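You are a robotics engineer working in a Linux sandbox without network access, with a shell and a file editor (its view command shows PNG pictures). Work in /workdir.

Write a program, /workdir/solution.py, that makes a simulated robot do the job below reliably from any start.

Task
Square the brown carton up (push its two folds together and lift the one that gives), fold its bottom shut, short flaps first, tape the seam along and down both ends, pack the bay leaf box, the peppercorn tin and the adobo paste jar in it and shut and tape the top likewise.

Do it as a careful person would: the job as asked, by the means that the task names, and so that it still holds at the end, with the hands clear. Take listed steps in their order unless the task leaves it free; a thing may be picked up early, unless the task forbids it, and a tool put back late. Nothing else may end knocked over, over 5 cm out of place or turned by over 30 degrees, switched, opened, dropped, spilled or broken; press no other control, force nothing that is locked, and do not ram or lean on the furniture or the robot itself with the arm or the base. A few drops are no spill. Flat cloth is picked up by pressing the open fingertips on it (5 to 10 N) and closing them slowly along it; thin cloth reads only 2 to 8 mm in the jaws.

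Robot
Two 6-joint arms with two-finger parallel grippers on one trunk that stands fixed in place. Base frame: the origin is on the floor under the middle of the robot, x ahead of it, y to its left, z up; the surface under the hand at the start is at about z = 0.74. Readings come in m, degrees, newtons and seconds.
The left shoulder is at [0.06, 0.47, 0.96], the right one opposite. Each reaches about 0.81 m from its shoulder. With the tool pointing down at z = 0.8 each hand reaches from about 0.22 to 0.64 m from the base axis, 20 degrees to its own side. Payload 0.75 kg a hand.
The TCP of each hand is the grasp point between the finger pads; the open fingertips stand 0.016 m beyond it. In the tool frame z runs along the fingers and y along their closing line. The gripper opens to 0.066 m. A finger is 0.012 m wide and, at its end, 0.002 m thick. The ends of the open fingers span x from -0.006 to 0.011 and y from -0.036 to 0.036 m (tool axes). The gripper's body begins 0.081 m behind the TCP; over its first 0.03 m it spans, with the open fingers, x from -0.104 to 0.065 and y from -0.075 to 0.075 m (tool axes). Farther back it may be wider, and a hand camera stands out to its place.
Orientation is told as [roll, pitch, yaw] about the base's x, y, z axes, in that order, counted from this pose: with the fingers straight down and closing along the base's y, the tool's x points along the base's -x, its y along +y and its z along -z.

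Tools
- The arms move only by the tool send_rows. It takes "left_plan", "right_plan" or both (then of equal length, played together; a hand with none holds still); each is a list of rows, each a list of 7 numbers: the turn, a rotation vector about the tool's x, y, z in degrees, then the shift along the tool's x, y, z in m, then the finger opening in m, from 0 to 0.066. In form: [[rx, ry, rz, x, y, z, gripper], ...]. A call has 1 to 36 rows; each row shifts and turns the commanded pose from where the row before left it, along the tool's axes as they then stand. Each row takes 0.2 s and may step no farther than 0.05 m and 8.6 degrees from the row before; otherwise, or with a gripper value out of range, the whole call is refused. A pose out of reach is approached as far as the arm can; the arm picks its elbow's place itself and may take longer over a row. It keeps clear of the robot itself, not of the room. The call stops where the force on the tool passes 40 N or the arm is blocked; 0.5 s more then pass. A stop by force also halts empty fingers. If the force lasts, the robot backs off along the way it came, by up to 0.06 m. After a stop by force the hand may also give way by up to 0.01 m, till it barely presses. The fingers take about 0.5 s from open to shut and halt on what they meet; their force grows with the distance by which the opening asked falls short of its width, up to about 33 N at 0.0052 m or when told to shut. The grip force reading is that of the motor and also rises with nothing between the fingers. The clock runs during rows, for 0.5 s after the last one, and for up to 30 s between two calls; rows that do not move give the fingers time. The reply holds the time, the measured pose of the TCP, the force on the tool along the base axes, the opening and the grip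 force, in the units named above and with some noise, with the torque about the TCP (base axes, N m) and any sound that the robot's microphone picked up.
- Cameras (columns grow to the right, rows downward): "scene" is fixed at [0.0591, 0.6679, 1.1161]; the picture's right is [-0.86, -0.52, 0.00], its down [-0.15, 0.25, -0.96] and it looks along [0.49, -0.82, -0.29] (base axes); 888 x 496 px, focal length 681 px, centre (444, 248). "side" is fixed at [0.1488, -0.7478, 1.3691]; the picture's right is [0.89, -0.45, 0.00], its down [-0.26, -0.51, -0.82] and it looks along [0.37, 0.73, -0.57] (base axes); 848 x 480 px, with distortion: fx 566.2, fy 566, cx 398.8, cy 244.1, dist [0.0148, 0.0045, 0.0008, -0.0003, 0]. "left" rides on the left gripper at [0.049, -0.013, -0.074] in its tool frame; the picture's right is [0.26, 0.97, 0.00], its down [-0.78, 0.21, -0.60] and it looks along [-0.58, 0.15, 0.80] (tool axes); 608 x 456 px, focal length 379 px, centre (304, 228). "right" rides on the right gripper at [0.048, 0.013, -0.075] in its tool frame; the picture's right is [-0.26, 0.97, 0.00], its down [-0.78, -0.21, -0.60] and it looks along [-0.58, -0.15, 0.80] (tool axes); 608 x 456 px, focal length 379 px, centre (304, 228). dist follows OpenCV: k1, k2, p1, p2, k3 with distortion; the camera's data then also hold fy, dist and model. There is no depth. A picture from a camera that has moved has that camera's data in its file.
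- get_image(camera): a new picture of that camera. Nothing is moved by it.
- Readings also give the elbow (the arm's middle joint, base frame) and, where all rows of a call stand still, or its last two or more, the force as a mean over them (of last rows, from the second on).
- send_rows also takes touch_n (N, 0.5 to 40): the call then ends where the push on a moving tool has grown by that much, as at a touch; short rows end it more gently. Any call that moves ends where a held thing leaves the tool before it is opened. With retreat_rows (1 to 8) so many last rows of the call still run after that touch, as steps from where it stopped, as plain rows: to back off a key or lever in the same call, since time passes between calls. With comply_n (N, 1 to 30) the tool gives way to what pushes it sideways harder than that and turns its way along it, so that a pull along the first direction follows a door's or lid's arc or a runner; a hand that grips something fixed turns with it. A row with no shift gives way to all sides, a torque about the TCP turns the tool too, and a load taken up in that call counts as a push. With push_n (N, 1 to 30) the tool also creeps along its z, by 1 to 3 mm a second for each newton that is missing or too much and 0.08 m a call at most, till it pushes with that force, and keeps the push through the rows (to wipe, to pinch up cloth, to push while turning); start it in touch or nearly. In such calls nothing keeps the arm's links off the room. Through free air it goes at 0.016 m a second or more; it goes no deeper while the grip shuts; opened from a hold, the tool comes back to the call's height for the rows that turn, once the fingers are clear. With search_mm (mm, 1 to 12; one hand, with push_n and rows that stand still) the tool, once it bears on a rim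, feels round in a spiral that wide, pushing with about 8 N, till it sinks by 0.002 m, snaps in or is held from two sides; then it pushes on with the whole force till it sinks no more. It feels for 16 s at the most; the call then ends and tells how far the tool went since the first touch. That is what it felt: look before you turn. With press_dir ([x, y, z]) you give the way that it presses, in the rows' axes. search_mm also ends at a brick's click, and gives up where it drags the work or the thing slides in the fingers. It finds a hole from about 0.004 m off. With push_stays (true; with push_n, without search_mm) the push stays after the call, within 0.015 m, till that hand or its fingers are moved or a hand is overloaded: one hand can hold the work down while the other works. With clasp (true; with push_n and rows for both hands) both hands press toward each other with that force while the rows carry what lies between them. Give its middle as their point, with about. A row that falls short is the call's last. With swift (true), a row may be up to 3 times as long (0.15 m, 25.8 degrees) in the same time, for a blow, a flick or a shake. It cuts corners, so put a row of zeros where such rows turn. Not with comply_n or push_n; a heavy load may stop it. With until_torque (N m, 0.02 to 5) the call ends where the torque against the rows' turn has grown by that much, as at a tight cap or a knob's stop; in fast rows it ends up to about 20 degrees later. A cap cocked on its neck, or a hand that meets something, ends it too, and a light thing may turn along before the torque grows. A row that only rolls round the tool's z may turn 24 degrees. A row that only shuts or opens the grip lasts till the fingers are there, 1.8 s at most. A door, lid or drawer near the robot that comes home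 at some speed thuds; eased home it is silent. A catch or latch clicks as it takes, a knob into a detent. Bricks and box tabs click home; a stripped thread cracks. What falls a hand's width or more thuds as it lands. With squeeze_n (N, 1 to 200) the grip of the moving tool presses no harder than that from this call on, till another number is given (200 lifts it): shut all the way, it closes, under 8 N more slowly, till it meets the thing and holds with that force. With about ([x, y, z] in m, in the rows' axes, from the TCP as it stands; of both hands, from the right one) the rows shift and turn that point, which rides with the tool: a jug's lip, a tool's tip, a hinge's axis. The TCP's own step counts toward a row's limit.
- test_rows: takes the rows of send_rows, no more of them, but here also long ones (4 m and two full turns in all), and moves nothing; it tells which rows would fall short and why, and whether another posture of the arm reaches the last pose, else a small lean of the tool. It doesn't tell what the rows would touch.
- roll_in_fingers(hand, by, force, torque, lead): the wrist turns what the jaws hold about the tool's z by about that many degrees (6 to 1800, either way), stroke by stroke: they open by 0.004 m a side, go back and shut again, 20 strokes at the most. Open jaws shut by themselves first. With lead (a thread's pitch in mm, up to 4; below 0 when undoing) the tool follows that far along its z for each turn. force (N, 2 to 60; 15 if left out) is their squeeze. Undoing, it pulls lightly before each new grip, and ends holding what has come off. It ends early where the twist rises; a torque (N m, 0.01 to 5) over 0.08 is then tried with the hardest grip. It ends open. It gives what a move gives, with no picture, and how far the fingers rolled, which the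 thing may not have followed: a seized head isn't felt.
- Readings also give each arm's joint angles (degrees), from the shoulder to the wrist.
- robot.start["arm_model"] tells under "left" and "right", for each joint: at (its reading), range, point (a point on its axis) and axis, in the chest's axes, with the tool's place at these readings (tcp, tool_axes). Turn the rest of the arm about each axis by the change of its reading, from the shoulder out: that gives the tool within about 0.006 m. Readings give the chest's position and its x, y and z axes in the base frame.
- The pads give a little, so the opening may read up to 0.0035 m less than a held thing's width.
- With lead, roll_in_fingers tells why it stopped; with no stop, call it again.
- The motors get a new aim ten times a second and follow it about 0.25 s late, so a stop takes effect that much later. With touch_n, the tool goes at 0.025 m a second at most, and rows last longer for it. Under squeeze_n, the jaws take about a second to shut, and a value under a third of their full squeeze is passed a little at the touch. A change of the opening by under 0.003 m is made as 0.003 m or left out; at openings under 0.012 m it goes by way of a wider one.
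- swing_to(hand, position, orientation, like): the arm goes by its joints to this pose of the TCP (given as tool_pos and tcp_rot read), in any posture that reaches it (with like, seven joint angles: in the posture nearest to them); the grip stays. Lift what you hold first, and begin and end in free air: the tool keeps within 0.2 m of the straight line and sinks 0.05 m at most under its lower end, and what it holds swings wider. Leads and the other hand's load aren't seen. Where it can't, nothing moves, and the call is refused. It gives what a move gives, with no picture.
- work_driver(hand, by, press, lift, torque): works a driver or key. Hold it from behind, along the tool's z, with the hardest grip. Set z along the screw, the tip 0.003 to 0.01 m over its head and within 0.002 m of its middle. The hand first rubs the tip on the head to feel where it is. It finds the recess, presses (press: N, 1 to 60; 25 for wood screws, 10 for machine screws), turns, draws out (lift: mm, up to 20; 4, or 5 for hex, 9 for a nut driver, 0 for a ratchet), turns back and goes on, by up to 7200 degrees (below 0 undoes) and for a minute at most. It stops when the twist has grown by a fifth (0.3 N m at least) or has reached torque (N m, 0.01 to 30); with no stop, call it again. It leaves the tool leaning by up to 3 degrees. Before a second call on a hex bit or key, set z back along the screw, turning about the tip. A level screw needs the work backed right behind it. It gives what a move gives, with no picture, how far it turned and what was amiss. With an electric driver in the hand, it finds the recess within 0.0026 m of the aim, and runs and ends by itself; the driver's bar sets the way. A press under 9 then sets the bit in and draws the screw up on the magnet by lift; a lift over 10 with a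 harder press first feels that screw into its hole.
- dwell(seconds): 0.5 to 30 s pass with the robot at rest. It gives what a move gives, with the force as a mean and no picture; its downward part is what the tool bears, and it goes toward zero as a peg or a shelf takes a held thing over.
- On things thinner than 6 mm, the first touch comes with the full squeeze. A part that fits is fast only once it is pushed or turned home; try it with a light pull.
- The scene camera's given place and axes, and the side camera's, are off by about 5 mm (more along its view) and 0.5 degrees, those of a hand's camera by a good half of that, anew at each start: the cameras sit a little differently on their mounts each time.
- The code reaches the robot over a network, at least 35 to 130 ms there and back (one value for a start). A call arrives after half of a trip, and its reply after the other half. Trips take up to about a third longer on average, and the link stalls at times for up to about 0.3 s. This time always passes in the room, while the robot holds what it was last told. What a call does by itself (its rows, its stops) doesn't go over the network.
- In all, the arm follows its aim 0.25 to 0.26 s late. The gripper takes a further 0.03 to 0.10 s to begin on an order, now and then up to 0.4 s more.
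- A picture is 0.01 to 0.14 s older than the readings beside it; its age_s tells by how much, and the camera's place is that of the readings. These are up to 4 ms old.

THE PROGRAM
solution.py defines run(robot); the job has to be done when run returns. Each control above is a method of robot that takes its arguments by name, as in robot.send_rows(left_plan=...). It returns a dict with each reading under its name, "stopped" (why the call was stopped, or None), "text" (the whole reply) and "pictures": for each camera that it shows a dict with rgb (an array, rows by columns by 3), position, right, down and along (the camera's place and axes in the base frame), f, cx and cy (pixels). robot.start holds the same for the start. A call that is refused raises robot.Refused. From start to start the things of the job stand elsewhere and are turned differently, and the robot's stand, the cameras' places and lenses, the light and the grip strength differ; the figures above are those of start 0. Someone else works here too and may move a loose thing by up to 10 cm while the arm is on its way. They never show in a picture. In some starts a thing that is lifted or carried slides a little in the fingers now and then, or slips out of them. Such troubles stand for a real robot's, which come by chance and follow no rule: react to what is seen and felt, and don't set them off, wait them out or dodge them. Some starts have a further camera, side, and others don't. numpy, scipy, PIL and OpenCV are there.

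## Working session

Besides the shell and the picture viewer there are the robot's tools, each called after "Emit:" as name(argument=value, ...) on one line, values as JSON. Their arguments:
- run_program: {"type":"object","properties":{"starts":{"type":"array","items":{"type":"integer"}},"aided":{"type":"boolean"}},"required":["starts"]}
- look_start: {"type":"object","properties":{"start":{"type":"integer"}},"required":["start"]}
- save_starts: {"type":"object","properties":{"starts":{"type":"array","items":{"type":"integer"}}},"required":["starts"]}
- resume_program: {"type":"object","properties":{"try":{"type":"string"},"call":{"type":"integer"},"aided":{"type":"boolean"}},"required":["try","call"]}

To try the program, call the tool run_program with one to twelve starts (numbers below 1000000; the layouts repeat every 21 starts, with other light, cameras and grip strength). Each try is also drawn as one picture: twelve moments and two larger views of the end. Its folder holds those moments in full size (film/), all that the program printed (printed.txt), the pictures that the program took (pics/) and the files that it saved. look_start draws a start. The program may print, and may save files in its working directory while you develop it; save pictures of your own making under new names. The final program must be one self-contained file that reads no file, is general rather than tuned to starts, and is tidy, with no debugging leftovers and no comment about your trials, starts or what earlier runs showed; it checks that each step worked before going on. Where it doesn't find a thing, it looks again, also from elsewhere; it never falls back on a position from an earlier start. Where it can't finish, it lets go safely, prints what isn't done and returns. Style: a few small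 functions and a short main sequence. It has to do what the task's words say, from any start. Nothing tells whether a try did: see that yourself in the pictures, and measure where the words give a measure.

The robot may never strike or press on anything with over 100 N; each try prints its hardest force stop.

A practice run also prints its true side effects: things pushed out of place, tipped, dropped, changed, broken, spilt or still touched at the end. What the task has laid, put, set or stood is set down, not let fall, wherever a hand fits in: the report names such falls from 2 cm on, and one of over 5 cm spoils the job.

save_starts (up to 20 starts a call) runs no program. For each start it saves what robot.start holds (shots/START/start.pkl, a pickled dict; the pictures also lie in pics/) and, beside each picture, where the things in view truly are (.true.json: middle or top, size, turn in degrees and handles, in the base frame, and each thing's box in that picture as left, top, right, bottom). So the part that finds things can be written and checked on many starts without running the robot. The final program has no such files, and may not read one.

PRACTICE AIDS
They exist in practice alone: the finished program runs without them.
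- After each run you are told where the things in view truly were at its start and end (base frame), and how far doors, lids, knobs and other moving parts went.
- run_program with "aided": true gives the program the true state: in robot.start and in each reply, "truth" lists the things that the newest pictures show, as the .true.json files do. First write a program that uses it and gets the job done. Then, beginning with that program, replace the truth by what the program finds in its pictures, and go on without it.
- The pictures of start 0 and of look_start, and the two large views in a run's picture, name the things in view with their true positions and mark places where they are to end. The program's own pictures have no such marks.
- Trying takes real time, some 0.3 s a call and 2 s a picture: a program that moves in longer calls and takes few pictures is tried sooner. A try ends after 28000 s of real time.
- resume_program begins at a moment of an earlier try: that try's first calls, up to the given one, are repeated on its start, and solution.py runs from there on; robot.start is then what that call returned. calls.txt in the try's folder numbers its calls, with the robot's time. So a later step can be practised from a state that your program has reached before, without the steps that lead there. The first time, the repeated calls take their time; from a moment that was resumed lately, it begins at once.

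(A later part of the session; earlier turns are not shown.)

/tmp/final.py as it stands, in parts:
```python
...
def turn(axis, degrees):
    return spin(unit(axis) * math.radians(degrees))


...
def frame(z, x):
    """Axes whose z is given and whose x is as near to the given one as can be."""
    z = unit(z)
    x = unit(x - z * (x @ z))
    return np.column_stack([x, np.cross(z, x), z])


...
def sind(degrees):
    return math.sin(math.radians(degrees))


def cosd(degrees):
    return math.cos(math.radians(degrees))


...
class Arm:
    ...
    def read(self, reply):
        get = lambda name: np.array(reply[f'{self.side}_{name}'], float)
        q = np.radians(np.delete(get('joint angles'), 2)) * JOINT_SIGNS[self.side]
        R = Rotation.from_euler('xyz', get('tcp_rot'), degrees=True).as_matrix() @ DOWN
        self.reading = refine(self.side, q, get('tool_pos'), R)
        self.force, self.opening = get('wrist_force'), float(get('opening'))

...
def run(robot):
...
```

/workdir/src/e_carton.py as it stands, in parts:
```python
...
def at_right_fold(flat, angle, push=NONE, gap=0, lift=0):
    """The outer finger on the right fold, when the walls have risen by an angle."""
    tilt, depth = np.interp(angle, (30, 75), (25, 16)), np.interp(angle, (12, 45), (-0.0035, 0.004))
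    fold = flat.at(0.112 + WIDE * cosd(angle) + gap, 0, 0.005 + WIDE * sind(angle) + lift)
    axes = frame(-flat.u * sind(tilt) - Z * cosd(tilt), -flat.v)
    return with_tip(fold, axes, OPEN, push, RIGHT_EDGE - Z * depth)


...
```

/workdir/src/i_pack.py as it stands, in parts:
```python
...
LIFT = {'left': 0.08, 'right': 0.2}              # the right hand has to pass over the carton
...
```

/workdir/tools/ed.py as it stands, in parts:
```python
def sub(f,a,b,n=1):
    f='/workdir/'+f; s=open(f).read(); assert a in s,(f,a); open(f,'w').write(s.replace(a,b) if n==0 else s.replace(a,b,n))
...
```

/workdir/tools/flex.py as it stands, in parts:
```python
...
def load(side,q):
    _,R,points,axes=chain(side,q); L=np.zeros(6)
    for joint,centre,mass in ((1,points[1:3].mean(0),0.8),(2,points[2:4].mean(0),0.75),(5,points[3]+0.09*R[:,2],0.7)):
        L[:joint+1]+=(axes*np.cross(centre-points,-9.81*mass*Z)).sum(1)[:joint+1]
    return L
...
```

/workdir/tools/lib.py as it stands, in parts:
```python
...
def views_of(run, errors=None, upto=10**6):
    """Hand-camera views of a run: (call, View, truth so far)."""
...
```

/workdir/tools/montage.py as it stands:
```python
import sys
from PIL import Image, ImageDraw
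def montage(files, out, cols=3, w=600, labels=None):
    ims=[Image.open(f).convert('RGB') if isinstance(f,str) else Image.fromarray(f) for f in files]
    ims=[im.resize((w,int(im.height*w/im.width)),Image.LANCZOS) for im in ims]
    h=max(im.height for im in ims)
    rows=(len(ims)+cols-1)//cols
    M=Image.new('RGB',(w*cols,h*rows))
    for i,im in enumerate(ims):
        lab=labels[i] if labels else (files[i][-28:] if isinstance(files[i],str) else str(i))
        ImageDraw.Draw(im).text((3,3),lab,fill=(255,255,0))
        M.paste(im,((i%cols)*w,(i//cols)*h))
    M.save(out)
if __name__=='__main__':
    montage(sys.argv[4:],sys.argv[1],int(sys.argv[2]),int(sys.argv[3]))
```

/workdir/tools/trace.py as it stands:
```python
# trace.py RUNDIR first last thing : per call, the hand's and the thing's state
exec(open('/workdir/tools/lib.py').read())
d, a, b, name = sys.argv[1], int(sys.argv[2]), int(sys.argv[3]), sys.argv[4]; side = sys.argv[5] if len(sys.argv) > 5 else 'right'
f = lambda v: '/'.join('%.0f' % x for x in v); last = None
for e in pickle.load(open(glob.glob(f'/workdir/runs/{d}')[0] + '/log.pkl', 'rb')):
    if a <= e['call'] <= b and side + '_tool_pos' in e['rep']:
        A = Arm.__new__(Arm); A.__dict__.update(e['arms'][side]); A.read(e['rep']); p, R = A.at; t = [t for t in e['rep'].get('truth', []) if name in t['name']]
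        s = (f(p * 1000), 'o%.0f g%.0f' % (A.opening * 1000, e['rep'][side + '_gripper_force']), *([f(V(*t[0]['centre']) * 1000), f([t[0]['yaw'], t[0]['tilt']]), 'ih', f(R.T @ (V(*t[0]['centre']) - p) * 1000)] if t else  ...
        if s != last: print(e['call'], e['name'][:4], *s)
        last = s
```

```bash
cd /workdir; cat src/d_things.py; grep -n -A14 'held thing left' runs/082_start455/log.txt | cut -c1-170 | head -40
```

```text
# ---------------------------------------------------------------- finding things

END, SIDE_WALL = 0.1135, 0.0785                  # from the carton's middle to the outside of its walls
MIDDLE = {'lying': 0.0785, 'inverted': 0.126, 'upright': 0.054}    # height of its middle over the table
RIM = 0.051                                      # from its middle to the creases of the flaps

# Hues from and to and least strength, against the table's tint; the pixels of print that are bridged.
Colour = namedtuple('Colour', 'low high least bridge', defaults=[0])
CARD = Colour(35, 85, 0.17)

# bodies: the parts that have the colour; hull: half length, half width, rounding and height; period: of its yaw
Kind = namedtuple('Kind', 'name colour bodies hull period')
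BAY = Kind('bay leaf box', Colour(115, 165, 0.07, 6), [block((-0.045, 0.045), (-0.025, 0.025), [0.04])],
           (0.045, 0.025, 0, 0.04), 180)
TIN = Kind('peppercorn tin', Colour(-8, 22, 0.5), [drum(0, 0, 0.022, [0.044])], (0, 0, 0.0265, 0.045), 0)
JAR = Kind('adobo paste jar', Colour(64, 92, 0.5), [drum(0, 0, 0.025, (0.036, 0.044))], (0, 0, 0.0265, 0.045), 0)
TRAY = Kind('tray', Colour(-25, 22, 0.16), [block((-0.085, 0.085), (-0.13, 0.13), (0, 0.013))],
            (0.07, 0.115, 0.015, 0.014), 180)
GUN = Kind('tape gun', Colour(-8, 76, 0.55),
           [drum(0.036, 0.01, 0.054, (0.005, 0.053)), block((-0.153, -0.026), (-0.028, -0.007), (0.014, 0.044))],
           (0.124, 0.033, 0.03, 0.06), 360)
FLAT = Kind('flat carton', CARD, [block((-0.184, 0.184), (-0.125, 0.125), (0.001, 0.01))],
            (0.185, 0.127, 0, 0.013), 180)
BOX = Kind('carton', CARD, None, (END, SIDE_WALL, 0.005, 0.185), 180)


def tipped(kind, bodies, up, forward, size):
    """A thing that stands on edge, its underside to its right; size is its half length, half width and height."""
    bodies = [body @ frame(up, forward) for body in bodies]
    foot = V(*bodies[0].mean(0)[:2], np.vstack(bodies)[:, 2].min())
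    return kind._replace(bodies=[body - foot for body in bodies], hull=(*size[:2], 0, size[2]))


BAY_BLOCK = block((-0.045, 0.045), (-0.025, 0.025), (0, 0.036))
GUN_PARTS = [*GUN.bodies, drum(0.141, -0.05, 0.013, (0.005, 0.053))]
GUN_UPSIDE_DOWN = GUN._replace(bodies=[          # its plate hides most of the roll
    np.array([point for point in drum(0.036, -0.01, 0.054, (0.005, 0.053)) if point[1] < -0.023]),
    block((-0.153, -0.044), (0.007, 0.028), (0.014, 0.044))])
# How a thing may look after a fall. The bay leaf box shows its colour on its sides only in good light.
LIES = {BAY.name: [BAY, BAY._replace(bodies=[BAY_BLOCK]), tipped(BAY, [BAY_BLOCK], -Y, X, (0.045, 0.018, 0.05)),
                   tipped(BAY, [BAY_BLOCK], X, Y, (0.025, 0.018, 0.09))],
        GUN.name: [GUN._replace(bodies=GUN_PARTS), GUN_UPSIDE_DOWN,
                   *[tipped(GUN, GUN_PARTS, heading(up), forward, (0.15, 0.025, 0.1))
                     for up, forward in ((-68, X), (-140, X), (83, -X))]]}


def fit_thing(views, kind, rough):
    """How well the pictures bear a thing out (pixels, and share of the outline), and its site near a rough one."""
    site = lambda x: Site(V(x[0], x[1], TABLE), x[2])
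    x, share, pixels = fit_outline(views, kind.colour, lambda x: [site(x).points(body) for body in kind.bodies],
                                   (*rough.place[:2], rough.yaw), (0.02, 0.02, 15 * (kind.period > 0)))
    told(kind, site(x), f'share {share:.2f} views {len(views)} h {kind.hull[3]} px {pixels:.0f}')
    return pixels, share, site(x)


def find(views, kind, middle, size):
    """The rough site of a thing within a square round a middle, or None."""
    height = TABLE + min(0.07, kind.bodies[0][:, 2].max())
    plans, grids = zip(*[view.from_above(view.marks(kind.colour), height, middle, size, 0.004) for view in views])
    plan = sum(plans) / np.maximum(1, sum(np.abs(plan) for plan in plans))
    score, rough = best_match(plan, grids[0], kind.bodies, range(-180, kind.period - 179, 10), 0.012)
    say('      found', kind.name, '%.2f' % score) if score < 0.45 else None
    return rough if score > 0.2 else None


def search(rig, arm, lies, near):
    """How a thing lies, and its site: seen twice from above its last site, or else from higher up and round about."""
    views, length = [], lies[0].hull[0]
    for du, dv, height in ((0, 0, 0), (0, 0, 0), (0, 0, 0.1),
                           (0, 0.12, 0.1), (0, -0.12, 0.1), (-0.12, 0, 0.1), (0.12, 0, 0.1)):
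        spot = np.clip(near.place + V(du, dv, 0.03), V(0.28, -0.8, 0), V(0.68, 0.45, 1))
        away = bearing(spot - SHOULDER[arm.side])
        eye = spot + Z * (0.29 + height + min(length, 0.08)) - 0.08 * heading(away + 55 * (-1) ** len(views))
        views = [*views[-1:], view_from(rig, arm, eye, spot, away)]
        fits = [(*fit_thing(views, lie, rough), lie) for lie in lies
                if len(views) > 1 and (rough := find(views, lie, spot, 0.16 + length))]
        pixels, share, site, lie = max(fits, key=lambda fit: fit[0] * fit[1], default=(0, 0, None, None))
        if share > 0.35 and (pixels > 1000 or lie is TIN or lie is JAR):      # a lid may glare in one picture
            return lie, site
    raise Trouble(f'the {lies[0].name} was not found')


def look_for(rig, arm, kind, near):
    return search(rig, arm, [kind], near)[1]


def hover_over(rig, arm, kind, site, pose):
    """Brings the hand to a pose over a thing, and sees from there that the thing is still where it was."""
    rig.one(arm, arm.line(pose))
    _, share, seen = fit_thing([rig.look(arm)], kind, site)
    if share > 0.15 and seen.near(site, 0.015, 10):
        return seen
    if rig.doubted and site.near(rig.doubted, 0.006, 360):      # a second look found it there, so glare hides it
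        return site
    rig.doubted = site
    raise Trouble(f'the {kind.name} has moved')


def lower_round(rig, arm, *poses):
    """Lowers the open fingers round a thing; they must not land on anything."""
    rig.one(arm, arm.line(*poses, step=0.008))
    say('      miss', (arm.miss() * 1000).round())
    if arm.miss()[2] < -0.009:
        raise Trouble('a finger has landed on something')
    rig.settle(arm)


# Angles of the left, right, near and far flap.
STANDING, SHORT_IN, NEAR_IN = (0, 0, 0, 0), (66, 66, 0, 0), (87, 87, 45, 0)
AJAR, SHUT = (87, 87, 50, 50), (90, 90, 90, 90)


class Carton(namedtuple('Carton', 'site lie flaps open_below skew')):
    """The carton as it is, or may be: flaps are the upper ones, and skew is 90 when it is flat."""

    @property
    def rim(self):
        return self.site.moved(z=MIDDLE[self.lie] + RIM)

    def but(self, **changes):
        return self._replace(**changes)

    def bodies(self):
        """The corners of the walls and of each flap that stands out from them."""
        bodies = [block((-END, END), (-SIDE_WALL, SIDE_WALL), (-RIM - 0.001, RIM + 0.001))]
        for azimuth, angle in zip((0, 180, 90, -90), self.flaps):
            half, reach, sunk = (0.108, 0.0765, 0) if azimuth % 180 else (0.073, 0.1115, 0.003)
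            for side, fold in [(1, angle)] + [(-1, 0)] * self.open_below:
                flap = block((-0.002, 0.0015), (-half, half), (0, FLAP)) @ ry(math.radians(fold)).T
                bodies.append(Site(NONE, azimuth).points(flap + V(-reach, 0, RIM - sunk)) * V(1, 1, side))
        if self.lie == 'lying':
            rise = V(sind(self.skew), 0, cosd(self.skew))
            shape, middle = np.array([X, -rise, Y]), Z * BOARD + rise * WIDE / 2
        else:
            shape, middle = np.array([X, heading(90 - self.skew), Z]), Z * MIDDLE[self.lie]
        return [self.site.points(body @ shape + middle) for body in bodies]


def carton_views(rig, arms, carton):
    """Pictures of the carton from above its left and its right end."""
    eyes = {rig.left: V(-0.09, 0.2, 0.36), rig.right: V(-0.05, -0.22, 0.36)}
    spot = carton.site.at(0, 0, MIDDLE[carton.lie] + 0.02)
    rig.travel(*[arm in arms and looking(arm.side, spot + eyes[arm], spot, bearing(-eyes[arm])) for arm in rig.arms])
    return [rig.look(arm) for arm in arms]


def fit_carton(views, guess):
    """How well the pictures bear a guess out (pixels, and share of the outline), and the guess refined."""
    at = lambda x: guess.but(site=Site(V(x[0], x[1], TABLE), x[2]), skew=x[3])
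    loose = guess.open_below * (15 if guess.lie == 'lying' else 0.7)
    x, share, pixels = fit_outline(views, CARD, lambda x: at(x).but(flaps=x[4:]).bodies(),
                                   (*guess.site.place[:2], guess.site.yaw, guess.skew, *guess.flaps),
                                   (0.05, 0.05, 20, loose, *[0.1 if guess.flaps == SHUT else 8] * 4))
    FITS.append(f'{guess.lie[:3]}/{guess.site.yaw:.0f}/{x[3]:.1f}/{"/".join("%.0f" % a for a in x[4:])} {share:.2f} {pixels / 1000:.1f}k')
    return pixels, share, at(x)


def slot_width(view, rim):
    """How wide the dark slot between the long flaps is."""
    points = rim.points(block(np.linspace(-0.02, 0.02, 9), np.arange(-0.04, 0.04, 0.001), [0.002]))
    light = np.median(sample(view.rgb.mean(2), view.pixels(points)).reshape(9, -1), axis=0)
    return 0.001 * (light < 0.5 * np.percentile(light, 80)).sum()


def bare_length(view, rim, line):
    """How much of a line on the carton, in steps of 4 mm, looks like the card on either side of it: no tape."""
    shades = np.dstack([np.log(view.rgb.mean(2) + 2), view.tint()]).transpose(2, 0, 1)

    def strip(*offsets):
        pixels = view.pixels(rim.points(np.array(line) + Y * V(*offsets)[:, None, None]))
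        return np.median([sample(shade, pixels) for shade in shades], axis=1)
    steps = [strip(*side * V(0.005, 0.01, 0.015)) - strip(*side * V(0.033, 0.037, 0.041)) for side in (-1, 1)]
    contrast = np.linalg.norm(steps, axis=1).mean(0)
    say('      contrast', (contrast * 100).astype(int))
    return 0.004 * (contrast < 0.07).sum()


def is_taped(rig, rim):
    """Whether tape is seen all along the right half of the seam, and down the end wall below it."""
    view = view_from(rig, rig.right, rim.at(0.33, 0, 0.17), rim.at(END, 0, -0.01), rim.yaw + 180)
    seam = bare_length(view, rim, [(u, 0, 0.003) for u in np.arange(0, 0.106, 0.004)])
    wall = bare_length(view, rim, [(END, 0, -z) for z in np.arange(0.008, 0.038, 0.004)])
    say('    tape gaps', seam, wall)
    return seam < 0.01 and wall < 0.006


def bare_depth(view, middle):
    """How far ahead the table is bare behind a point, short of anything coloured that stands there."""
    plan, grid = view.from_above(view.marks(Colour(-180, 180, 0.13)), TABLE, middle, 0.2, 0.004)
    strip = plan[:, np.abs(grid[0, :, 1] - middle[1]) < 0.085]
    taken = ((strip >= 0).mean(1) > 0.15) & (grid[:, 0, 0] > middle[0])
    return grid[taken, 0, 0].min(initial=middle[0] + 0.2) - 0.045
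246:    call 474 stopped in row 14 (right hand): the held thing left the tool; the commanded pose is now the measured one
247:TROUBLE stopped in row 14 (right hand): the held thing left the tool; the commanded pose is now the measured one @ ['<lambda>', 'pack', 'pack_one', 'lift_up', 'one', 
248-    MOVED adobo paste jar [0.403, 0.078, 0.77] [0.465, 0.043, 0.77] -27.0 149.0 89 calls 474 475
249-    inside [('bay', 5340), ('pep', 1871), ('ado', 0)]
250-      found adobo paste jar 0.25
251-      saw adobo paste jar [0.456 0.041] -180.0 err [-9 -2]   share 0.40 views 2 h 0.045 px 369
252-      found adobo paste jar 0.32
253-      saw adobo paste jar [ 0.411 -0.069] -180.0 err [ -54 -112]   share 0.29 views 2 h 0.045 px -1079
254-      found adobo paste jar 0.31
255-      saw adobo paste jar [ 0.394 -0.097] -180.0 err [ -71 -140]   share 0.15 views 2 h 0.045 px -596
256-      found adobo paste jar 0.17
257-      found adobo paste jar 0.28
258-      saw adobo paste jar [ 0.564 -0.007] -180.0 err [ 99 -50]   share 0.05 views 2 h 0.045 px -959
259-      found adobo paste jar 0.18
260-      found adobo paste jar 0.25
261-      saw adobo paste jar [0.682 0.165] -180.0 err [217 122]   share 0.15 views 2 h 0.045 px -34
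```

```bash
cd /workdir; cat src/c_see.py
```

```text
# ---------------------------------------------------------------- pictures

def mount(side):
    """Place and axes (right, down, along) of a hand camera in the tool's frame."""
    s = 1 if side == 'left' else -1
    return V(0.0484, -0.0126 * s, -0.0741), frame(V(-0.5775, 0.153 * s, 0.802), V(0.2565 * s, 0.9665, 0))


def camera_pose(side, q, errors):
    p, R = forward(side, q + errors[:6])
    place, axes = mount(side)
    return p + R @ (place + errors[6:9]), R @ spin(errors[9:]) @ axes


def looking(side, eye, spot, roll):
    """A pose that puts the camera at eye, or as near as the arm reaches, with spot in the free part of the picture."""
    place, axes = mount(side)
    for share, rolled in itertools.product(np.arange(0, 0.6, 0.06), (0, 40, -40, 80, -80)):
        point = eye + (SHOULDER[side] - eye) * V(share, share, 0)
        along = unit(spot - point)
        R = frame(along, np.cross(heading(roll + rolled), along)) @ rx(math.radians(-8)) @ axes.T
        p = point - R @ place
        if np.linalg.norm(p - R[:, 2] * HAND - SHOULDER[side]) < 0.572 and inverse(side, p, R) is not None:
            break
    return p, R, OPEN


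def finger_points(opening):
    """Points on the hull of each finger, in the tool's frame."""
    sections = [block((-0.002 - 0.02 * t, 0.007 + 0.026 * t), opening / 2 + V(0.003 * t, 0.002 + 0.022 * t), [z])
                for t, z in ((0, 0.016), (0.25, 0.003), (0.5, -0.01), (1, -0.036), (1, -0.06))]
    finger = np.vstack(sections)
    return finger, finger * V(1, -1, 1)


def disc(radius):
    return cv2.getStructuringElement(cv2.MORPH_ELLIPSE, (2 * radius + 1,) * 2)


def sample(image, pixels, outside=0):
    return map_coordinates(image, [pixels[..., 1], pixels[..., 0]], order=1, cval=outside)


class View:
    """A picture from a hand camera."""

    def __init__(self, arm, picture):
        self.arm = arm
        self.focal, self.centre = picture['f'], V(picture['cx'], picture['cy']) - 0.5
        place, axes = mount(arm.side)
        R = np.column_stack([picture['right'], picture['down'], picture['along']]) @ axes.T
        self.q = refine(arm.side, arm.reading, picture['position'] - R @ place, R)
        self.rgb = cv2.GaussianBlur(picture['rgb'].astype(np.float32), (0, 0), 0.7)
        self.hidden = np.ones(self.rgb.shape[:2], np.float32)
        self.hidden[3:-3, 3:-3] = 0
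        for corners in finger_points(arm.opening):
            hull = cv2.convexHull(self.pixels(corners, (place, axes)).astype(np.int32))
            cv2.fillConvexPoly(self.hidden, hull, 1)
            cv2.polylines(self.hidden, [hull], True, 1, 34)

    @property
    def pose(self):
        return camera_pose(self.arm.side, self.q, self.arm.errors)

    def pixels(self, points, pose=None):
        place, axes = pose or self.pose
        seen = (points - place) @ axes
        return seen[..., :2] / np.maximum(seen[..., 2:], 0.005) * self.focal + self.centre

    def tint(self, blur=1.0):
        """Log ratios of red to green and of green to blue: colour whatever the brightness."""
        return -np.diff(np.log(cv2.GaussianBlur(self.rgb, (0, 0), blur) + 2), axis=2)

    def commonest(self, low, high):
        """The commonest tint within a range."""
        tints = self.tint(1.5)[(self.hidden == 0) & (self.rgb.mean(2) > 45)]
        bins = [np.arange(a, b, 0.01) for a, b in zip(low, high)]
        counts = cv2.GaussianBlur(np.histogram2d(*tints.T, bins)[0], (0, 0), 1.5, borderType=cv2.BORDER_CONSTANT)
        return V(*low) + 0.01 * (V(*np.unravel_index(counts.argmax(), counts.shape)) + 0.5)

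    def likeness(self, tint, spread):
        """From 0 to 1: how near each pixel comes to a tint."""
        return np.exp(-(((self.tint() - tint) / spread) ** 2).sum(2) / 2).astype(np.float32) * (self.rgb.max(2) > 22)

    def marks(self, colour):
        """From -1 to 1: whether each pixel has a colour; 0 where it is hidden or dark."""
        low, high, least, bridge = colour
        tint = self.tint() - self.arm.grey
        hue, strength = np.degrees(np.arctan2(tint[..., 1], tint[..., 0])), np.linalg.norm(tint, axis=2)
        marks = np.where((hue > low) & (hue < high), np.clip(3 * (strength / least - 1), -1, 1), -1)
        marks = cv2.morphologyEx(marks.astype(np.float32), cv2.MORPH_CLOSE, disc(bridge))
        return marks * (1 - self.hidden) * np.clip(self.rgb.max(2) / 20 - 1, 0, 1)

    def cover(self, bodies, pose):
        """The pixels that convex bodies, each given by its corners, would cover."""
        mask = np.zeros(self.hidden.shape, np.uint8)
        for corners in bodies:
            cv2.fillConvexPoly(mask, cv2.convexHull((self.pixels(corners, pose) * 16).astype(np.int32)), 1, shift=4)
        return mask

    def from_above(self, image, height, middle, size, cell):
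        """image laid out on a level plane (rows along x, columns along y), zero where it is hidden."""
        steps = np.arange(-size, size + cell / 2, cell)
        grid = np.stack(np.broadcast_arrays(middle[0] + steps[:, None], middle[1] + steps, height), -1)
        return sample(image * (1 - self.hidden), self.pixels(grid)).astype(np.float32), grid


def best_match(plan, grid, bodies, yaws, rim):
    """Score and site at which convex bodies, with a rim of something else round them, best match a plan view."""
    cell = grid[1, 0, 0] - grid[0, 0, 0]
    half = round((np.linalg.norm(np.vstack(bodies)[:, :2], axis=1).max() + rim) / cell)
    best = (-np.inf, None)
    for yaw in yaws:
        shape = np.zeros((2 * half + 1,) * 2, np.float32)
        for body in bodies:
            cells = Site(NONE, yaw).points(body)[:, 1::-1] / cell + half
            cv2.fillConvexPoly(shape, cv2.convexHull((cells * 16).astype(np.int32)), 1, shift=4)
        kernel = 2 * shape - cv2.dilate(shape, disc(round(rim / cell)))
        scores = cv2.filter2D(plan, -1, kernel, borderType=cv2.BORDER_CONSTANT) / np.abs(kernel).sum()
        at = np.unravel_index(scores.argmax(), scores.shape)
        if scores[at] > best[0]:
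            best = (scores[at], Site(V(*grid[at][:2], TABLE), yaw))
    return best


def find_edges(view, image, pixels, normals, reach, least):
    """Along each normal, the pixel where image drops most, and whether the drop is clear."""
    steps = np.arange(-reach, reach + 0.01, 0.25 if reach < 5 else 0.5)
    line = pixels[:, None] + normals[:, None] * steps[:, None]
    drop = sample(image, line - normals[:, None]) - sample(image, line + normals[:, None])
    drop[sample(view.hidden, line, 1) > 0] = 0
    at = drop.argmax(1)
    return line[np.arange(len(line)), at], (drop.max(1) > least) & (at > 0) & (at < len(steps) - 1)


def climb(score, x, steps):
    """Pattern search for the x with the highest score."""
    best = score(x)
    for size in (1, 0.5, 0.25, 0.12):
        for _ in range(15):
            before = x
            for step in np.diag(steps * size)[steps != 0]:
                for trial in (x + step, x - step):
                    if (value := score(trial)) > best:
                        x, best = trial, value
                        break
            if x is before:
                break
    return x


def outline(view, bodies):
    """Points on the outline of convex bodies, as a mix of their corners; and the outward direction at each."""
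    corners, mixes, normals, first = view.pixels(np.vstack(bodies)), [], [], 0
    for body in bodies:
        hull = first + cv2.convexHull(corners[first:first + len(body)].astype(np.float32), returnPoints=False).ravel()
        first += len(body)
        for a, b in zip(hull, np.roll(hull, -1)):
            side = corners[b] - corners[a]
            count = round(np.linalg.norm(side) / 5)
            for share in (np.arange(count) + 0.5) / max(count, 1):
                mixes.append(np.bincount([a, b], [1 - share, share], len(corners)))
                normals.append(unit(side[::-1] * V(1, -1)))
    mixes, normals = np.reshape(mixes, (-1, len(corners))), np.reshape(normals, (-1, 2))
    outer = sample(view.cover(bodies, view.pose), mixes @ corners + 2 * normals) == 0
    keep = outer & (sample(view.hidden, mixes @ corners, 1) == 0)
    return mixes[keep], normals[keep]


def fit_outline(views, colour, bodies, guess, doubt):
    """Numbers (x, y, yaw, ...) for which bodies() has the outline of a colour.

    Also returns the share of the outline that is seen there, and by how many pixels the colour prevails within it.
    """
    marks, poses = [view.marks(colour) for view in views], [view.pose for view in views]
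    x, doubt = V(*guess), V(*doubt)

    def overlap(x):
        parts = bodies(x)
        return sum(cv2.sumElems(cv2.copyTo(image, view.cover(parts, pose)))[0]
                   for view, pose, image in zip(views, poses, marks))

    def misses(x):
        corners = np.vstack(bodies(x))
        return np.concatenate([((mixes @ view.pixels(corners, pose) - found) * normals).sum(1)
                               for view, pose, (mixes, found, normals) in zip(views, poses, edges)])

    x = climb(overlap, x, doubt / 2 * ((np.arange(len(x)) < 3) | (doubt > 10)))
    for reach in (14, 8, 4, 3):
        edges, count = [], 0
        for view, image in zip(views, marks):
            mixes, normals = outline(view, bodies(x))
            found, clear = find_edges(view, image, mixes @ view.pixels(np.vstack(bodies(x))), normals, reach, 0.4)
            edges.append((mixes[clear], found[clear], normals[clear]))
            count += len(mixes)
        scaled = least_squares(lambda y: np.r_[misses(guess + y * doubt), 3 * y], (x - guess) / (doubt + 1e-9),
                               loss='soft_l1' if reach > 5 else 'cauchy', f_scale=1.5, xtol=1e-3, ftol=1e-4).x
        x = guess + scaled * doubt
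    return x, (np.abs(misses(x)) < 2.5).sum() / max(count, 20), overlap(x)


# ---------------------------------------------------------------- the flat carton, and calibration on it

LONG, WIDE, FLAP, BOARD = 0.22, 0.15, 0.076, 0.0035
CARD_SPREAD = V(0.05, 0.07)


def flat_outline():
    """Points on the flat carton's upper edges, and the outward direction at each.

    The frame stands on the table under the middle of the front wall, x toward the right fold.
    """
    edges = [((-0.11, 0.046), (-0.11, -0.046)), ((0.26, -0.046), (0.26, 0.046))]
    for left, right, end in ((-0.107, 0.037, 0.123), (0.043, 0.257, 0.127)):
        corners = [(right, 0.052), (right, end), (left, end), (left, 0.052)]
        for a, b in zip(corners, corners[1:]):
            edges += [(a, b), ((b[0], -b[1]), (a[0], -a[1]))]
    points, outward = [], []
    for a, b in np.array(edges):
        n = int(np.linalg.norm(b - a) / 0.006)
        for t in (np.arange(n) + 0.5) / n:
            x, y = a + (b - a) * t
            points.append((x, y, min(0.0125, 0.0081 + 0.035 * (x + 0.11))))
            outward.append(unit(np.cross(np.r_[b - a, 0], Z)))
    return np.array(points), np.array(outward)


def spot_flat(view):
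    """The flat carton's rough site in a picture, or None."""
    card = view.likeness(view.commonest((0.17, 0.3), (0.5, 0.62)), CARD_SPREAD)
    plan, grid = view.from_above(2 * card - 1, TABLE + 0.01, V(0.45, -0.15), 0.5, 0.005)
    score, middle = best_match(plan, grid, [block((-0.183, 0.183), (-0.123, 0.123), [0])], range(-180, 0, 3), 0.03)
    return middle.moved(u=-0.075) if score > 0.25 else None


def locate_camera(view):
    """The camera's pose in the flat carton's frame and the covariance of that, or None."""
    rough = spot_flat(view)
    if rough is None:
        return None
    B, (place, axes) = rough.axes, view.pose
    pose = lambda x: (B.T @ (place - rough.place) + x[:3], spin(x[3:]) @ B.T @ axes)
    points, outward = flat_outline()
    slot = (np.abs(points[:, 0] - 0.04) < 0.004) & (np.abs(outward[:, 0]) > 0.5)
    warmth, x = view.rgb[..., 0] - view.rgb[..., 2], np.zeros(6)
    for reach in (28, 15, 8, 4, 2.5, 2.5):
        pixels = view.pixels(points, pose(x))
        along = view.pixels(points + 0.001 * np.cross(Z, outward), pose(x)) - pixels
        normals = along[:, ::-1] * V(-1, 1) / np.linalg.norm(along, axis=1)[:, None]
        found, clear = find_edges(view, warmth, pixels, normals, reach, 8)
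        clear &= ~slot | (reach < 10)
        miss = lambda x: ((view.pixels(points[clear], pose(x)) - found[clear]) * normals[clear]).sum(1)
        fit = least_squares(lambda x: np.r_[miss(x), x[:3] / 0.02, x[3:] / 0.06], x,
                            loss='cauchy', f_scale=max(0.5, reach / 6))
        x = fit.x
    return (*pose(x), np.linalg.inv(fit.jac.T @ fit.jac)) if (np.abs(miss(x)) < 0.8).sum() > 70 else None


ERROR_SIZES = np.r_[np.radians([1.5, 0.5, 0.5, 3, 2, 3]), [0.003] * 3, np.radians([0.3] * 3)]


def adjust(sightings, rough):
    """Errors of both arms and the carton's site that explain all sightings, and each one's misfit."""
    weights = [np.linalg.cholesky(np.linalg.inv(0.5 * spread + np.diag([4e-4] * 3 + [1.2e-3] * 3) ** 2)).T
               for _, (_, _, spread) in sightings]

    def unpack(x):
        errors = {'left': x[:12] * ERROR_SIZES, 'right': x[12:24] * ERROR_SIZES}
        return errors, rough.moved(0.05 * x[24], 0.05 * x[25], 0, 10 * x[26])

    def misfits(x):
        errors, flat = unpack(x)
        for (view, (eye, axes, _)), weight in zip(sightings, weights):
            p, R = camera_pose(view.arm.side, view.q, errors[view.arm.side])
            yield weight @ np.r_[(p - flat.place) @ flat.axes - eye, rotvec(flat.axes.T @ R @ axes.T)]

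    x = least_squares(lambda x: np.concatenate([*misfits(x), x]), np.zeros(27), loss='soft_l1', f_scale=2).x
    return *unpack(x), np.array([np.linalg.norm(m) for m in misfits(x)])
```

```bash
cd /workdir; ls runs/082_start455/pics/*.png | wc -l; python3 - <<'EOF'
import pickle
log = pickle.load(open('/workdir/runs/082_start455/log.pkl','rb'))
print([ (e['call'], e['name']) for e in log if 470 <= e['call'] <= 495])
EOF
grep -n 'def views_of' -A16 tools/lib.py; ls runs/082_start455/pics/*.png | sed 's/.*\///' | awk -F_ '$1>=585 && $1<=650' | tr '\n' ' '; cat src/i_pack.py
```

```text
199
[(470, 'send_rows'), (471, 'send_rows'), (472, 'send_rows'), (473, 'get_image'), (474, 'send_rows'), (475, 'send_rows'), (476, 'swing_to'), (477, 'send_rows'), (478, 'get_image'), (479, 'send_rows'), (480, 'get_image'), (481, 'send_rows'), (482, 'get_image'), (483, 'send_rows'), (484, 'get_image'), (485, 'send_rows'), (486, 'get_image'), (487, 'send_rows'), (488, 'get_image'), (489, 'send_rows'), (490, 'get_image'), (491, 'send_rows'), (492, 'get_image'), (493, 'send_rows'), (494, 'get_image'), (495, 'send_rows')]
33:def views_of(run, errors=None, upto=10**6):
34-    """Hand-camera views of a run: (call, View, truth so far)."""
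35-    d=glob.glob(f'/workdir/runs/{run}')[0]; log=pickle.load(open(d+'/log.pkl','rb')); fs=[f for f in sorted(glob.glob(d+'/pics/*.png'),key=lambda f:int(f.split('/')[-1].split('_')[0])) if '/000_' not in f]
36-    n=sum(e['name']=='get_image' for e in log); fs=fs[len(fs)-n:]; k=0; T={}; out=[]
37-    if errors is None and glob.glob(d+'/ck_*.pkl'): errors={s:a['errors'] for s,a in pickle.load(open(glob.glob(d+'/ck_*.pkl')[0],'rb'))['arms'].items()}
38-    for e in log:
39-        for t in e['rep'].get('truth',[]): T[t['name'].replace('brown carton ','')]=dict(t,call=e['call'])
40-        if e['name']=='get_image':
41-            side=e['kw']['camera']; f=fs[k]; k+=1
42-            if side not in('left','right') or e['call']>upto: continue
43-            assert side in f,(f,side)
44-            A=Arm.__new__(Arm); A.__dict__.update(e['arms'][side]); A.errors=errors[side] if errors else A.errors
45-            v=View(A,loadpic(f)); v.file=f; out.append((e['call'],v,dict(T)))
46-    return out
47-say=told=show=lambda *a,**k:None; FITS=[]
586_right.png 589_left.png 590_right.png 593_left.png 595_left.png 597_left.png 599_left.png 602_right.png 604_right.png 606_right.png 609_right.png 611_right.png 615_right.png 617_right.png 620_right.png 622_right.png 624_right.png 626_right.png 628_right.png 630_right.png 632_right.png 634_left.png 635_right.png 638_right.png 640_right.png 643_left.png 645_left.png 647_left.png 650_left.png 

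# ---------------------------------------------------------------- packing

# The fingers tilt along the thing's azimuth and grip it off its middle by along; lean and veer help them to reach.
Grasp = namedtuple('Grasp', 'side azimuth tilt along lean veer', defaults=(0, 0))
PACKING_TILT = 27
LIFT = {'left': 0.08, 'right': 0.2}              # the right hand has to pass over the carton
SLOTS = {BAY.name: (-1, 1), TIN.name: (1, 1), JAR.name: (1, -1)}      # corners of the carton


def grasping(kind, item, grasp, grip=OPEN):
    way = heading(grasp.azimuth)
    axes = turn(way, grasp.lean) @ pointing(grasp.azimuth + grasp.veer, grasp.tilt)
    return item.at(0, 0, kind.hull[3] - 0.009) + way * grasp.along, axes, grip, NONE


def grasp_cost(room, kind, item, grasp):
    pose = grasping(kind, item, grasp)
    stages = pose, raised(pose, LIFT[grasp.side])
    if any(inverse(grasp.side, *stage[:2]) is None for stage in stages):
        return 1000.0
    return float(max(room.strain(grasp.side, stage, (kind, TRAY), 0.013) for stage in stages))


def tilted(kind, azimuth, more):
    """A grasp that will do for packing."""
    return Grasp('right', azimuth, PACKING_TILT + more, 0.02 * (kind is BAY))


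def packing_grasp(room, kind, item):
    """The cost of the best grasp with which the right hand can put a thing into the carton, and that grasp."""
    radial = bearing(item.place - SHOULDER['right'])
    azimuths = (item.yaw, item.yaw + 180) if kind.period else radial + np.arange(-60, 61, 15)
    grasps = [tilted(kind, azimuth, more) for azimuth in azimuths for more in (0, 7, 14)]
    unease = lambda grasp: 1 - cosd(grasp.azimuth - radial) + over(grasp.tilt, PACKING_TILT, 7)
    return min((grasp_cost(room, kind, item, grasp) + unease(grasp), grasp) for grasp in grasps)


def fetching_grasp(room, kind, item):
    """Likewise for any grasp of either hand that will do to bring the thing nearer."""
    grasps = []
    for side, tilt, lean in itertools.product(SHOULDER, (5, 20, 30, 40, 48), (0, -7, 7, -14, 14, -20, 20)):
        if kind.period:
            ways = itertools.product((item.yaw, item.yaw + 180), (0, -0.025, 0.025), (0, -12, 12))
        else:
            ways = [(bearing(item.place - SHOULDER[side]) + turned, 0, 0) for turned in range(-90, 91, 15)]
        grasps += [Grasp(side, azimuth, tilt, along, lean, veer) for azimuth, along, veer in ways]
    twist = lambda grasp: 0.3 * (1 - cosd(grasp.azimuth - bearing(item.place - SHOULDER[grasp.side])))
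    unease = lambda grasp: np.sum((V(*grasp[2:]) / V(45, 0.03, 10, 10)) ** 2) + twist(grasp)
    return min((grasp_cost(room, kind, item, grasp) + unease(grasp), grasp) for grasp in grasps)


def halfway(room, kind, grasp):
    """The best free spot for the right hand to take a thing over: its cost, its site and the grasp to set it down."""
    tray, best = room.site(TRAY), (np.inf, None, None)
    for x, y, yaw in itertools.product(np.arange(room.front + 0.04, room.back - 0.03, 0.015),
                                       np.arange(-0.01, 0.19, 0.015), (35, 55, 75, 95)):
        item = Site(V(x, y, TABLE), yaw)
        foot = item.points(rim_points(kind))
        on_tray = np.all(np.abs((foot - tray.place) @ tray.axes)[:, :2] < V(0.069, 0.114))
        cost = over(-room.gap(foot, (kind, TRAY) if on_tray else (kind,)), -0.018, 0.005) + ((y - 0.07) / 0.1) ** 2
        if cost < min(best[0], 8):
            cost += min(grasp_cost(room, kind, item, tilted(kind, yaw, more)) + more / 7 for more in (0, 7))
            for azimuth in (yaw, yaw - 180) if kind.period else (yaw - 40, yaw - 130):
                way = Grasp(grasp.side, azimuth, grasp.tilt, grasp.along)
                best = min(best, (cost + grasp_cost(room, kind, item, way), item, way), key=lambda choice: choice[0])
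    return best


def route(room, kind):
    """The cost of packing a thing, its first grasp, and the spot and grasp to set it down with if it needs a second."""
    direct = *packing_grasp(room, kind, room.site(kind)), None
    if direct[0] < 3:
        return direct
    cost, grasp = fetching_grasp(room, kind, room.site(kind))
    further, *relay = halfway(room, kind, grasp)
    return direct if direct[0] < 3 + cost + further else (3 + cost + further, grasp, relay)


def check_held(arm, kind):
    if not (0.03 if kind is BAY else 0.042) < arm.opening < 0.058:
        raise Trouble(f'the {kind.name} is not in the fingers')


def close_on(rig, arm, kind, item, grasp):
    """Comes down on a thing, looking twice on the way, and shuts the fingers; returns its site."""
    send(rig, arm, raised(grasping(kind, item, grasp), LIFT[arm.side]))
    item = hover_over(rig, arm, kind, item, raised(grasping(kind, item, grasp), 0.06))
    pose = grasping(kind, item, grasp)
    wide = (pose[0] + heading(grasp.azimuth - 90) * 0.032 * sind(grasp.lean), *pose[1:])   # room for the lower finger
    hover_over(rig, arm, kind, item, raised(wide, 0.03))
    rig.settle(arm)
    lower_round(rig, arm, raised(wide, 0.018), raised(pose, 0.016), pose)
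    rig.one(arm, [(*pose[:2], 0, NONE)] * 6, squeeze_n=9 if kind is BAY else 16)
    show('gripped', kind)
    return item


def lift_up(rig, arm, kind):
    """Lifts what is gripped; the hand's camera tells whether it has stayed as it was in the fingers."""
    check_held(arm, kind)
    before = rig.look(arm).marks(kind.colour)
    heights = 0.003, 0.006, 0.008, 0.009, 0.01, 0.03, LIFT[arm.side]
    rig.one(arm, arm.line(*[raised(arm.pose, height) for height in heights], step=0.018))
    show('lifted', kind)
    check_held(arm, kind)
    after = rig.look(arm).marks(kind.colour)
    say('      kept', kind.name, (before > 0.5).sum(), '%.2f' % np.mean(after[before > 0.5] < -0.5))
    if ((before > 0.5) & (after < -0.5)).sum() > 0.3 * (before > 0.5).sum():
        raise Trouble(f'the {kind.name} has slid in the fingers')


def release(rig, arm):
    clear = in_reach(arm.side, raised((*arm.goal, OPEN), LIFT[arm.side]))
    rig.one(arm, arm.line(*[(None, None, OPEN)] * 4, clear, step=0.015))


def turn_in_place(rig, arm, kind, item, grasp):
    """A leaning grasp is too weak to lift with, so it only turns the thing till that runs along the fingers."""
    fingers = arm.goal[1][:, 2]
    straight = Grasp(arm.side, bearing(fingers), math.degrees(math.acos(-fingers[2])), grasp.along)
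    item = Site(item.place - 0.012 * heading(straight.azimuth), straight.azimuth)
    rig.one(arm, arm.line(in_reach(arm.side, grasping(kind, item, straight, 0)), step=0.004))
    show('turned', kind)
    release(rig, arm)
    return item


def put_down(rig, arm, kind, item, grasp):
    pose = grasping(kind, item, grasp, 0)
    send(rig, arm, raised(pose, LIFT[arm.side]))
    rig.one(arm, arm.line(raised(pose, 0.02), step=0.02))
    rig.settle(arm)
    rig.one(arm, arm.line(raised(pose, -0.002), step=0.005))
    show('put', kind)
    check_held(arm, kind)
    release(rig, arm)
    show('let go', kind)


def put_in(rig, kind, box):
    """Lowers a thing between the open flaps, moves it over to its corner and lets go of it on the floor."""
    arm, (end, side) = rig.right, SLOTS[kind.name]
    axes = box.axes @ pointing(90 * side, PACKING_TILT)
    at = lambda u, v, z, lean=0: (box.at(end * u, side * v, kind.hull[3] - 0.005 + z), turn(box.v, -end * lean) @ axes)
    way_in = [at(0, 0.018, 0.155), at(0, 0.041, 0.135), at(0, 0.042, 0.06), at(0.04, 0.042, 0.025, 9)]
    rig.travel(None, (*at(0, 0.018, 0.2), 0))
    rig.settle(arm)
    rig.move(right=arm.line(*way_in, step=0.012))
    rig.settle(arm)
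    show('in', kind)
    rig.move(right=arm.line(at(0.04, 0.042, 0.007, 9), step=0.005))
    show('floor', kind)
    check_held(arm, kind)
    way_back = [at(0.04, 0.042, 0.04, 9), *way_in[2::-1], at(0, 0.018, 0.21)]
    rig.move(right=arm.line(*[(None, None, 0.062)] * 4, *way_back, step=0.012))
    show('packed', kind)


def toppling(side, lie, site, tilt, angle, gap=0):
    """The shut fingertips on the left face of a thing on edge, when it has tipped by an angle to its right."""
    _, half, _, height = lie.hull
    point = site.at(0, -half) + site.axes @ turn(X, angle) @ V(0, 2 * half + 0.003 + gap, height - 0.012)
    return with_tip(point, pointing(bearing(site.place - SHOULDER[side]), tilt), 0)


def topple(rig, room, lie, site):
    """Pushes a thing that stands on edge over: onto its underside, unless there is no room on that side."""
    length, half, _, height = lie.hull
    last, alone = bearing((height, 2 * half)) + 12, [room.things[lie.name][0]]

    def cost(choice):
        arm, way, tilt = choice
        poses = [toppling(arm.side, lie, way, tilt, *stage) for stage in ((0, 0.025), (last, 0))]
        landing = way.points(block((-length, length), (-half - height - 0.02, 0), [0.02]))
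        return (sum(room.strain(arm.side, pose, alone) for pose in poses) + room.crowding(landing, alone)
                + over(room.front + 0.03, landing[:, 0].mean(), 0.005)
                + 10 * (way is not site and lie.period > 180) + tilt / 15)
    arm, site, tilt = min(itertools.product(rig.arms, [site, site.moved(yaw=180)], (15, 30, 45)), key=cost)
    start = toppling(arm.side, lie, site, tilt, 0, 0.025)
    park(rig, rig.left if arm is rig.right else rig.right)
    send(rig, arm, in_reach(arm.side, raised(start, 0.12)))
    rig.one(arm, arm.line(raised(start, 0.025)))
    rig.settle(arm)
    lower_round(rig, arm, start)
    arc = [toppling(arm.side, lie, site, tilt, angle) for angle in np.linspace(0, last, 9)]
    rig.one(arm, arm.line(*arc, step=0.005))
    rig.one(arm, arm.line(in_reach(arm.side, raised(arm.pose, 0.12))))


def find_lying(rig, room, arm, kind):
    """The site of a thing that may have fallen; it is first laid as it should lie."""
    lies = LIES.get(kind.name, [kind])
    for _ in range(7):
        before = room.site(kind)
        lie, site = search(rig, arm, lies, before)
        if not room.note(kind, site).near(before, 0.05, 1000):      # it is seen better from right above
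            continue
        if lie is GUN_UPSIDE_DOWN:
            room.note(kind, turn_gun_over(rig, site, room.parking))
        elif lie.hull == kind.hull:
            return site
        else:
            topple(rig, room, lie, site)
    raise Trouble(f'the {kind.name} could not be laid flat')
```

```bash
cd /workdir; cat > /tmp/v.py <<'EOF'
exec(open('/workdir/tools/lib.py').read())
vs = views_of('082_start455', upto=500)
fs = [v.file for c, v, T in vs if 470 <= c <= 486]
print([(c, v.file[-14:]) for c, v, T in vs if 470 <= c <= 486]); print(vs[-1][2]['adobo paste jar'])
montage_args = fs
import subprocess; subprocess.run(['python3', 'tools/montage.py', '/tmp/m.png', '3', '500', *fs[:6]])
EOF
python3 /tmp/v.py; python3 tools/trace.py 082_start455 466 477 'adobo'; grep -h -E 'MOVED (adobo|pepper)' runs/0[5-8]*/log.txt | awk '$(NF-3)>45' | cut -c1-130
```

```text
[(473, '/526_right.png'), (478, '/531_right.png'), (480, '/533_right.png'), (482, '/535_right.png'), (484, '/537_right.png'), (486, '/539_right.png')]
{'name': 'adobo paste jar', 'centre': [0.465, 0.043, 0.77], 'size': [0.053, 0.053, 0.041], 'yaw': 149.0, 'tilt': 89, 'foot_top_z': [0.737, 0.803], 'call': 500}
466 send 300/59/806 o66 g0 299/64/764 180/0 ih 14/2/40  
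468 send 296/63/807 o66 g0 299/64/764 180/0 ih 19/-3/39  
469 send 299/60/805 o66 g0 299/64/764 180/0 ih 15/0/39  
470 send 299/58/775 o66 g0 299/64/764 180/0 ih -1/1/12  
471 send 298/61/776 o66 g0 299/64/764 180/0 ih 2/-0/12  
472 send 299/62/776 o51 g14 300/65/765 179/0 ih 2/-1/11  
474 send 297/63/922 o18 g0 403/78/770 -27/89 ih 42/-102/149  row 14 (right hand): the held
475 send 295/55/1032 o0 g0 465/43/770 149/89 ih 101/-171/241  
476 swin 296/57/1044 o0 g0 465/43/770 149/89 ih 111/-169/251  
477 send 474/-232/1029 o66 g0 465/43/770 149/89 ih -293/-211/110  
    MOVED adobo paste jar [0.403, 0.078, 0.77] [0.465, 0.043, 0.77] -27.0 149.0 89 calls 474 475
```

View /tmp/m.png

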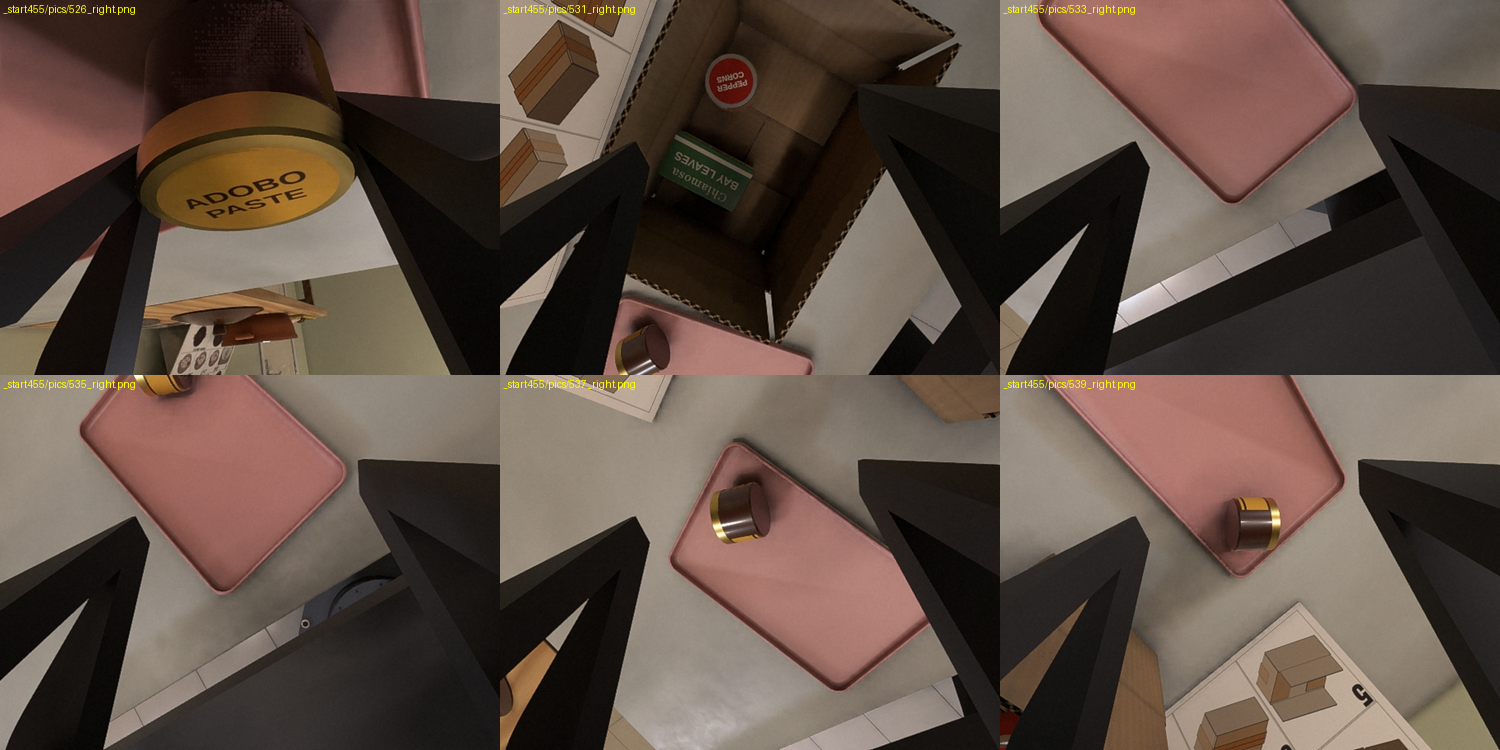

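```bash
cd /workdir; python3 - <<'EOF'
exec(open('tools/ed.py').read())
sub('src/e_carton.py', '''    """The outer finger on the right fold, when the walls have risen by an angle."""
''', '''    """The outer finger on the right fold, when the walls have risen by an angle.

    Past square it is twisted, so that its thin end cannot wedge in the slit of the fold.
    """
''')
sub('src/e_carton.py', '''    axes = frame(-flat.u * sind(tilt) - Z * cosd(tilt), -flat.v)
''', '''    axes = frame(-flat.u * sind(tilt) - Z * cosd(tilt), -flat.v) @ turn(Z, np.interp(angle, (93, 117), (0, 30)))
''')
sub('src/i_pack.py', '''    heights = 0.003, 0.006, 0.008, 0.009, 0.01, 0.03, LIFT[arm.side]
''', '''    heights = 0.003, 0.008, 0.016, 0.03, LIFT[arm.side]
''')
EOF
cat tools/ed.py; cat mkt.sh; cat rs; ls /tmp/t?.py dev; python3 - <<'EOF'
import cv2, numpy as np
ims = []
for s in (453, 454, 455, 456, 457, 458, 459, 461):
    import json, glob
    im = cv2.imread(f'/workdir/runs/082_start{s}/pics/000_scene.png')
    p = json.load(open(f'/workdir/runs/082_start{s}/pics/000_scene.json'))
    import pickle
    log = pickle.load(open(f'/workdir/runs/082_start{s}/log.pkl', 'rb'))
    T = {}
    for e in log[:40]:
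        for t in e['rep'].get('truth', []): T.setdefault(t['name'], t)
    c = (np.array(T['peppercorn tin']['centre']) + np.array(T['adobo paste jar']['centre'])) / 2 - np.array(p['position'])
    u = int(c @ p['right'] / (c @ p['along']) * p['f'] + p['cx']); v = int(c @ p['down'] / (c @ p['along']) * p['f'] + p['cy'])
    im = cv2.copyMakeBorder(im, 100, 100, 100, 100, cv2.BORDER_CONSTANT)
    ims.append(cv2.resize(im[v + 40:v + 160, u + 20:u + 180], None, fx=2.2, fy=2.2, interpolation=cv2.INTER_CUBIC))
cv2.imwrite('/tmp/m.png', np.vstack([np.hstack(ims[:4]), np.hstack(ims[4:])]))
EOF
```

```text
def sub(f,a,b,n=1):
    f='/workdir/'+f; s=open(f).read(); assert a in s,(f,a); open(f,'w').write(s.replace(a,b) if n==0 else s.replace(a,b,n))
def between(f,a,b,new):
    f='/workdir/'+f; s=open(f).read(); i=s.index(a); j=s.index(b,i) if b else len(s); open(f,'w').write(s[:i]+new+s[j:])
#!/bin/sh
cd /workdir; { cat src/[a-z]_*.py dev/h2.py dev/res.py dev/$1; echo "STOP = '$STOP'"; } > solution.py; python3 -c "import ast;ast.parse(open('solution.py').read())"
#!/bin/sh
cd /workdir; cp /tmp/t5.py dev/t5.py; echo "RUN, CALL = '$1', $2" >> dev/t5.py; ./mkt.sh t5.py
/tmp/t1.py
/tmp/t2.py
/tmp/t5.py

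dev:
e20.py
e21.py
e22.py
e23.py
f0.py
h2.py
harness.py
k1.py
res.py
t1.py
t2.py
t3.py
t4.py
t5.py
x1.py
```

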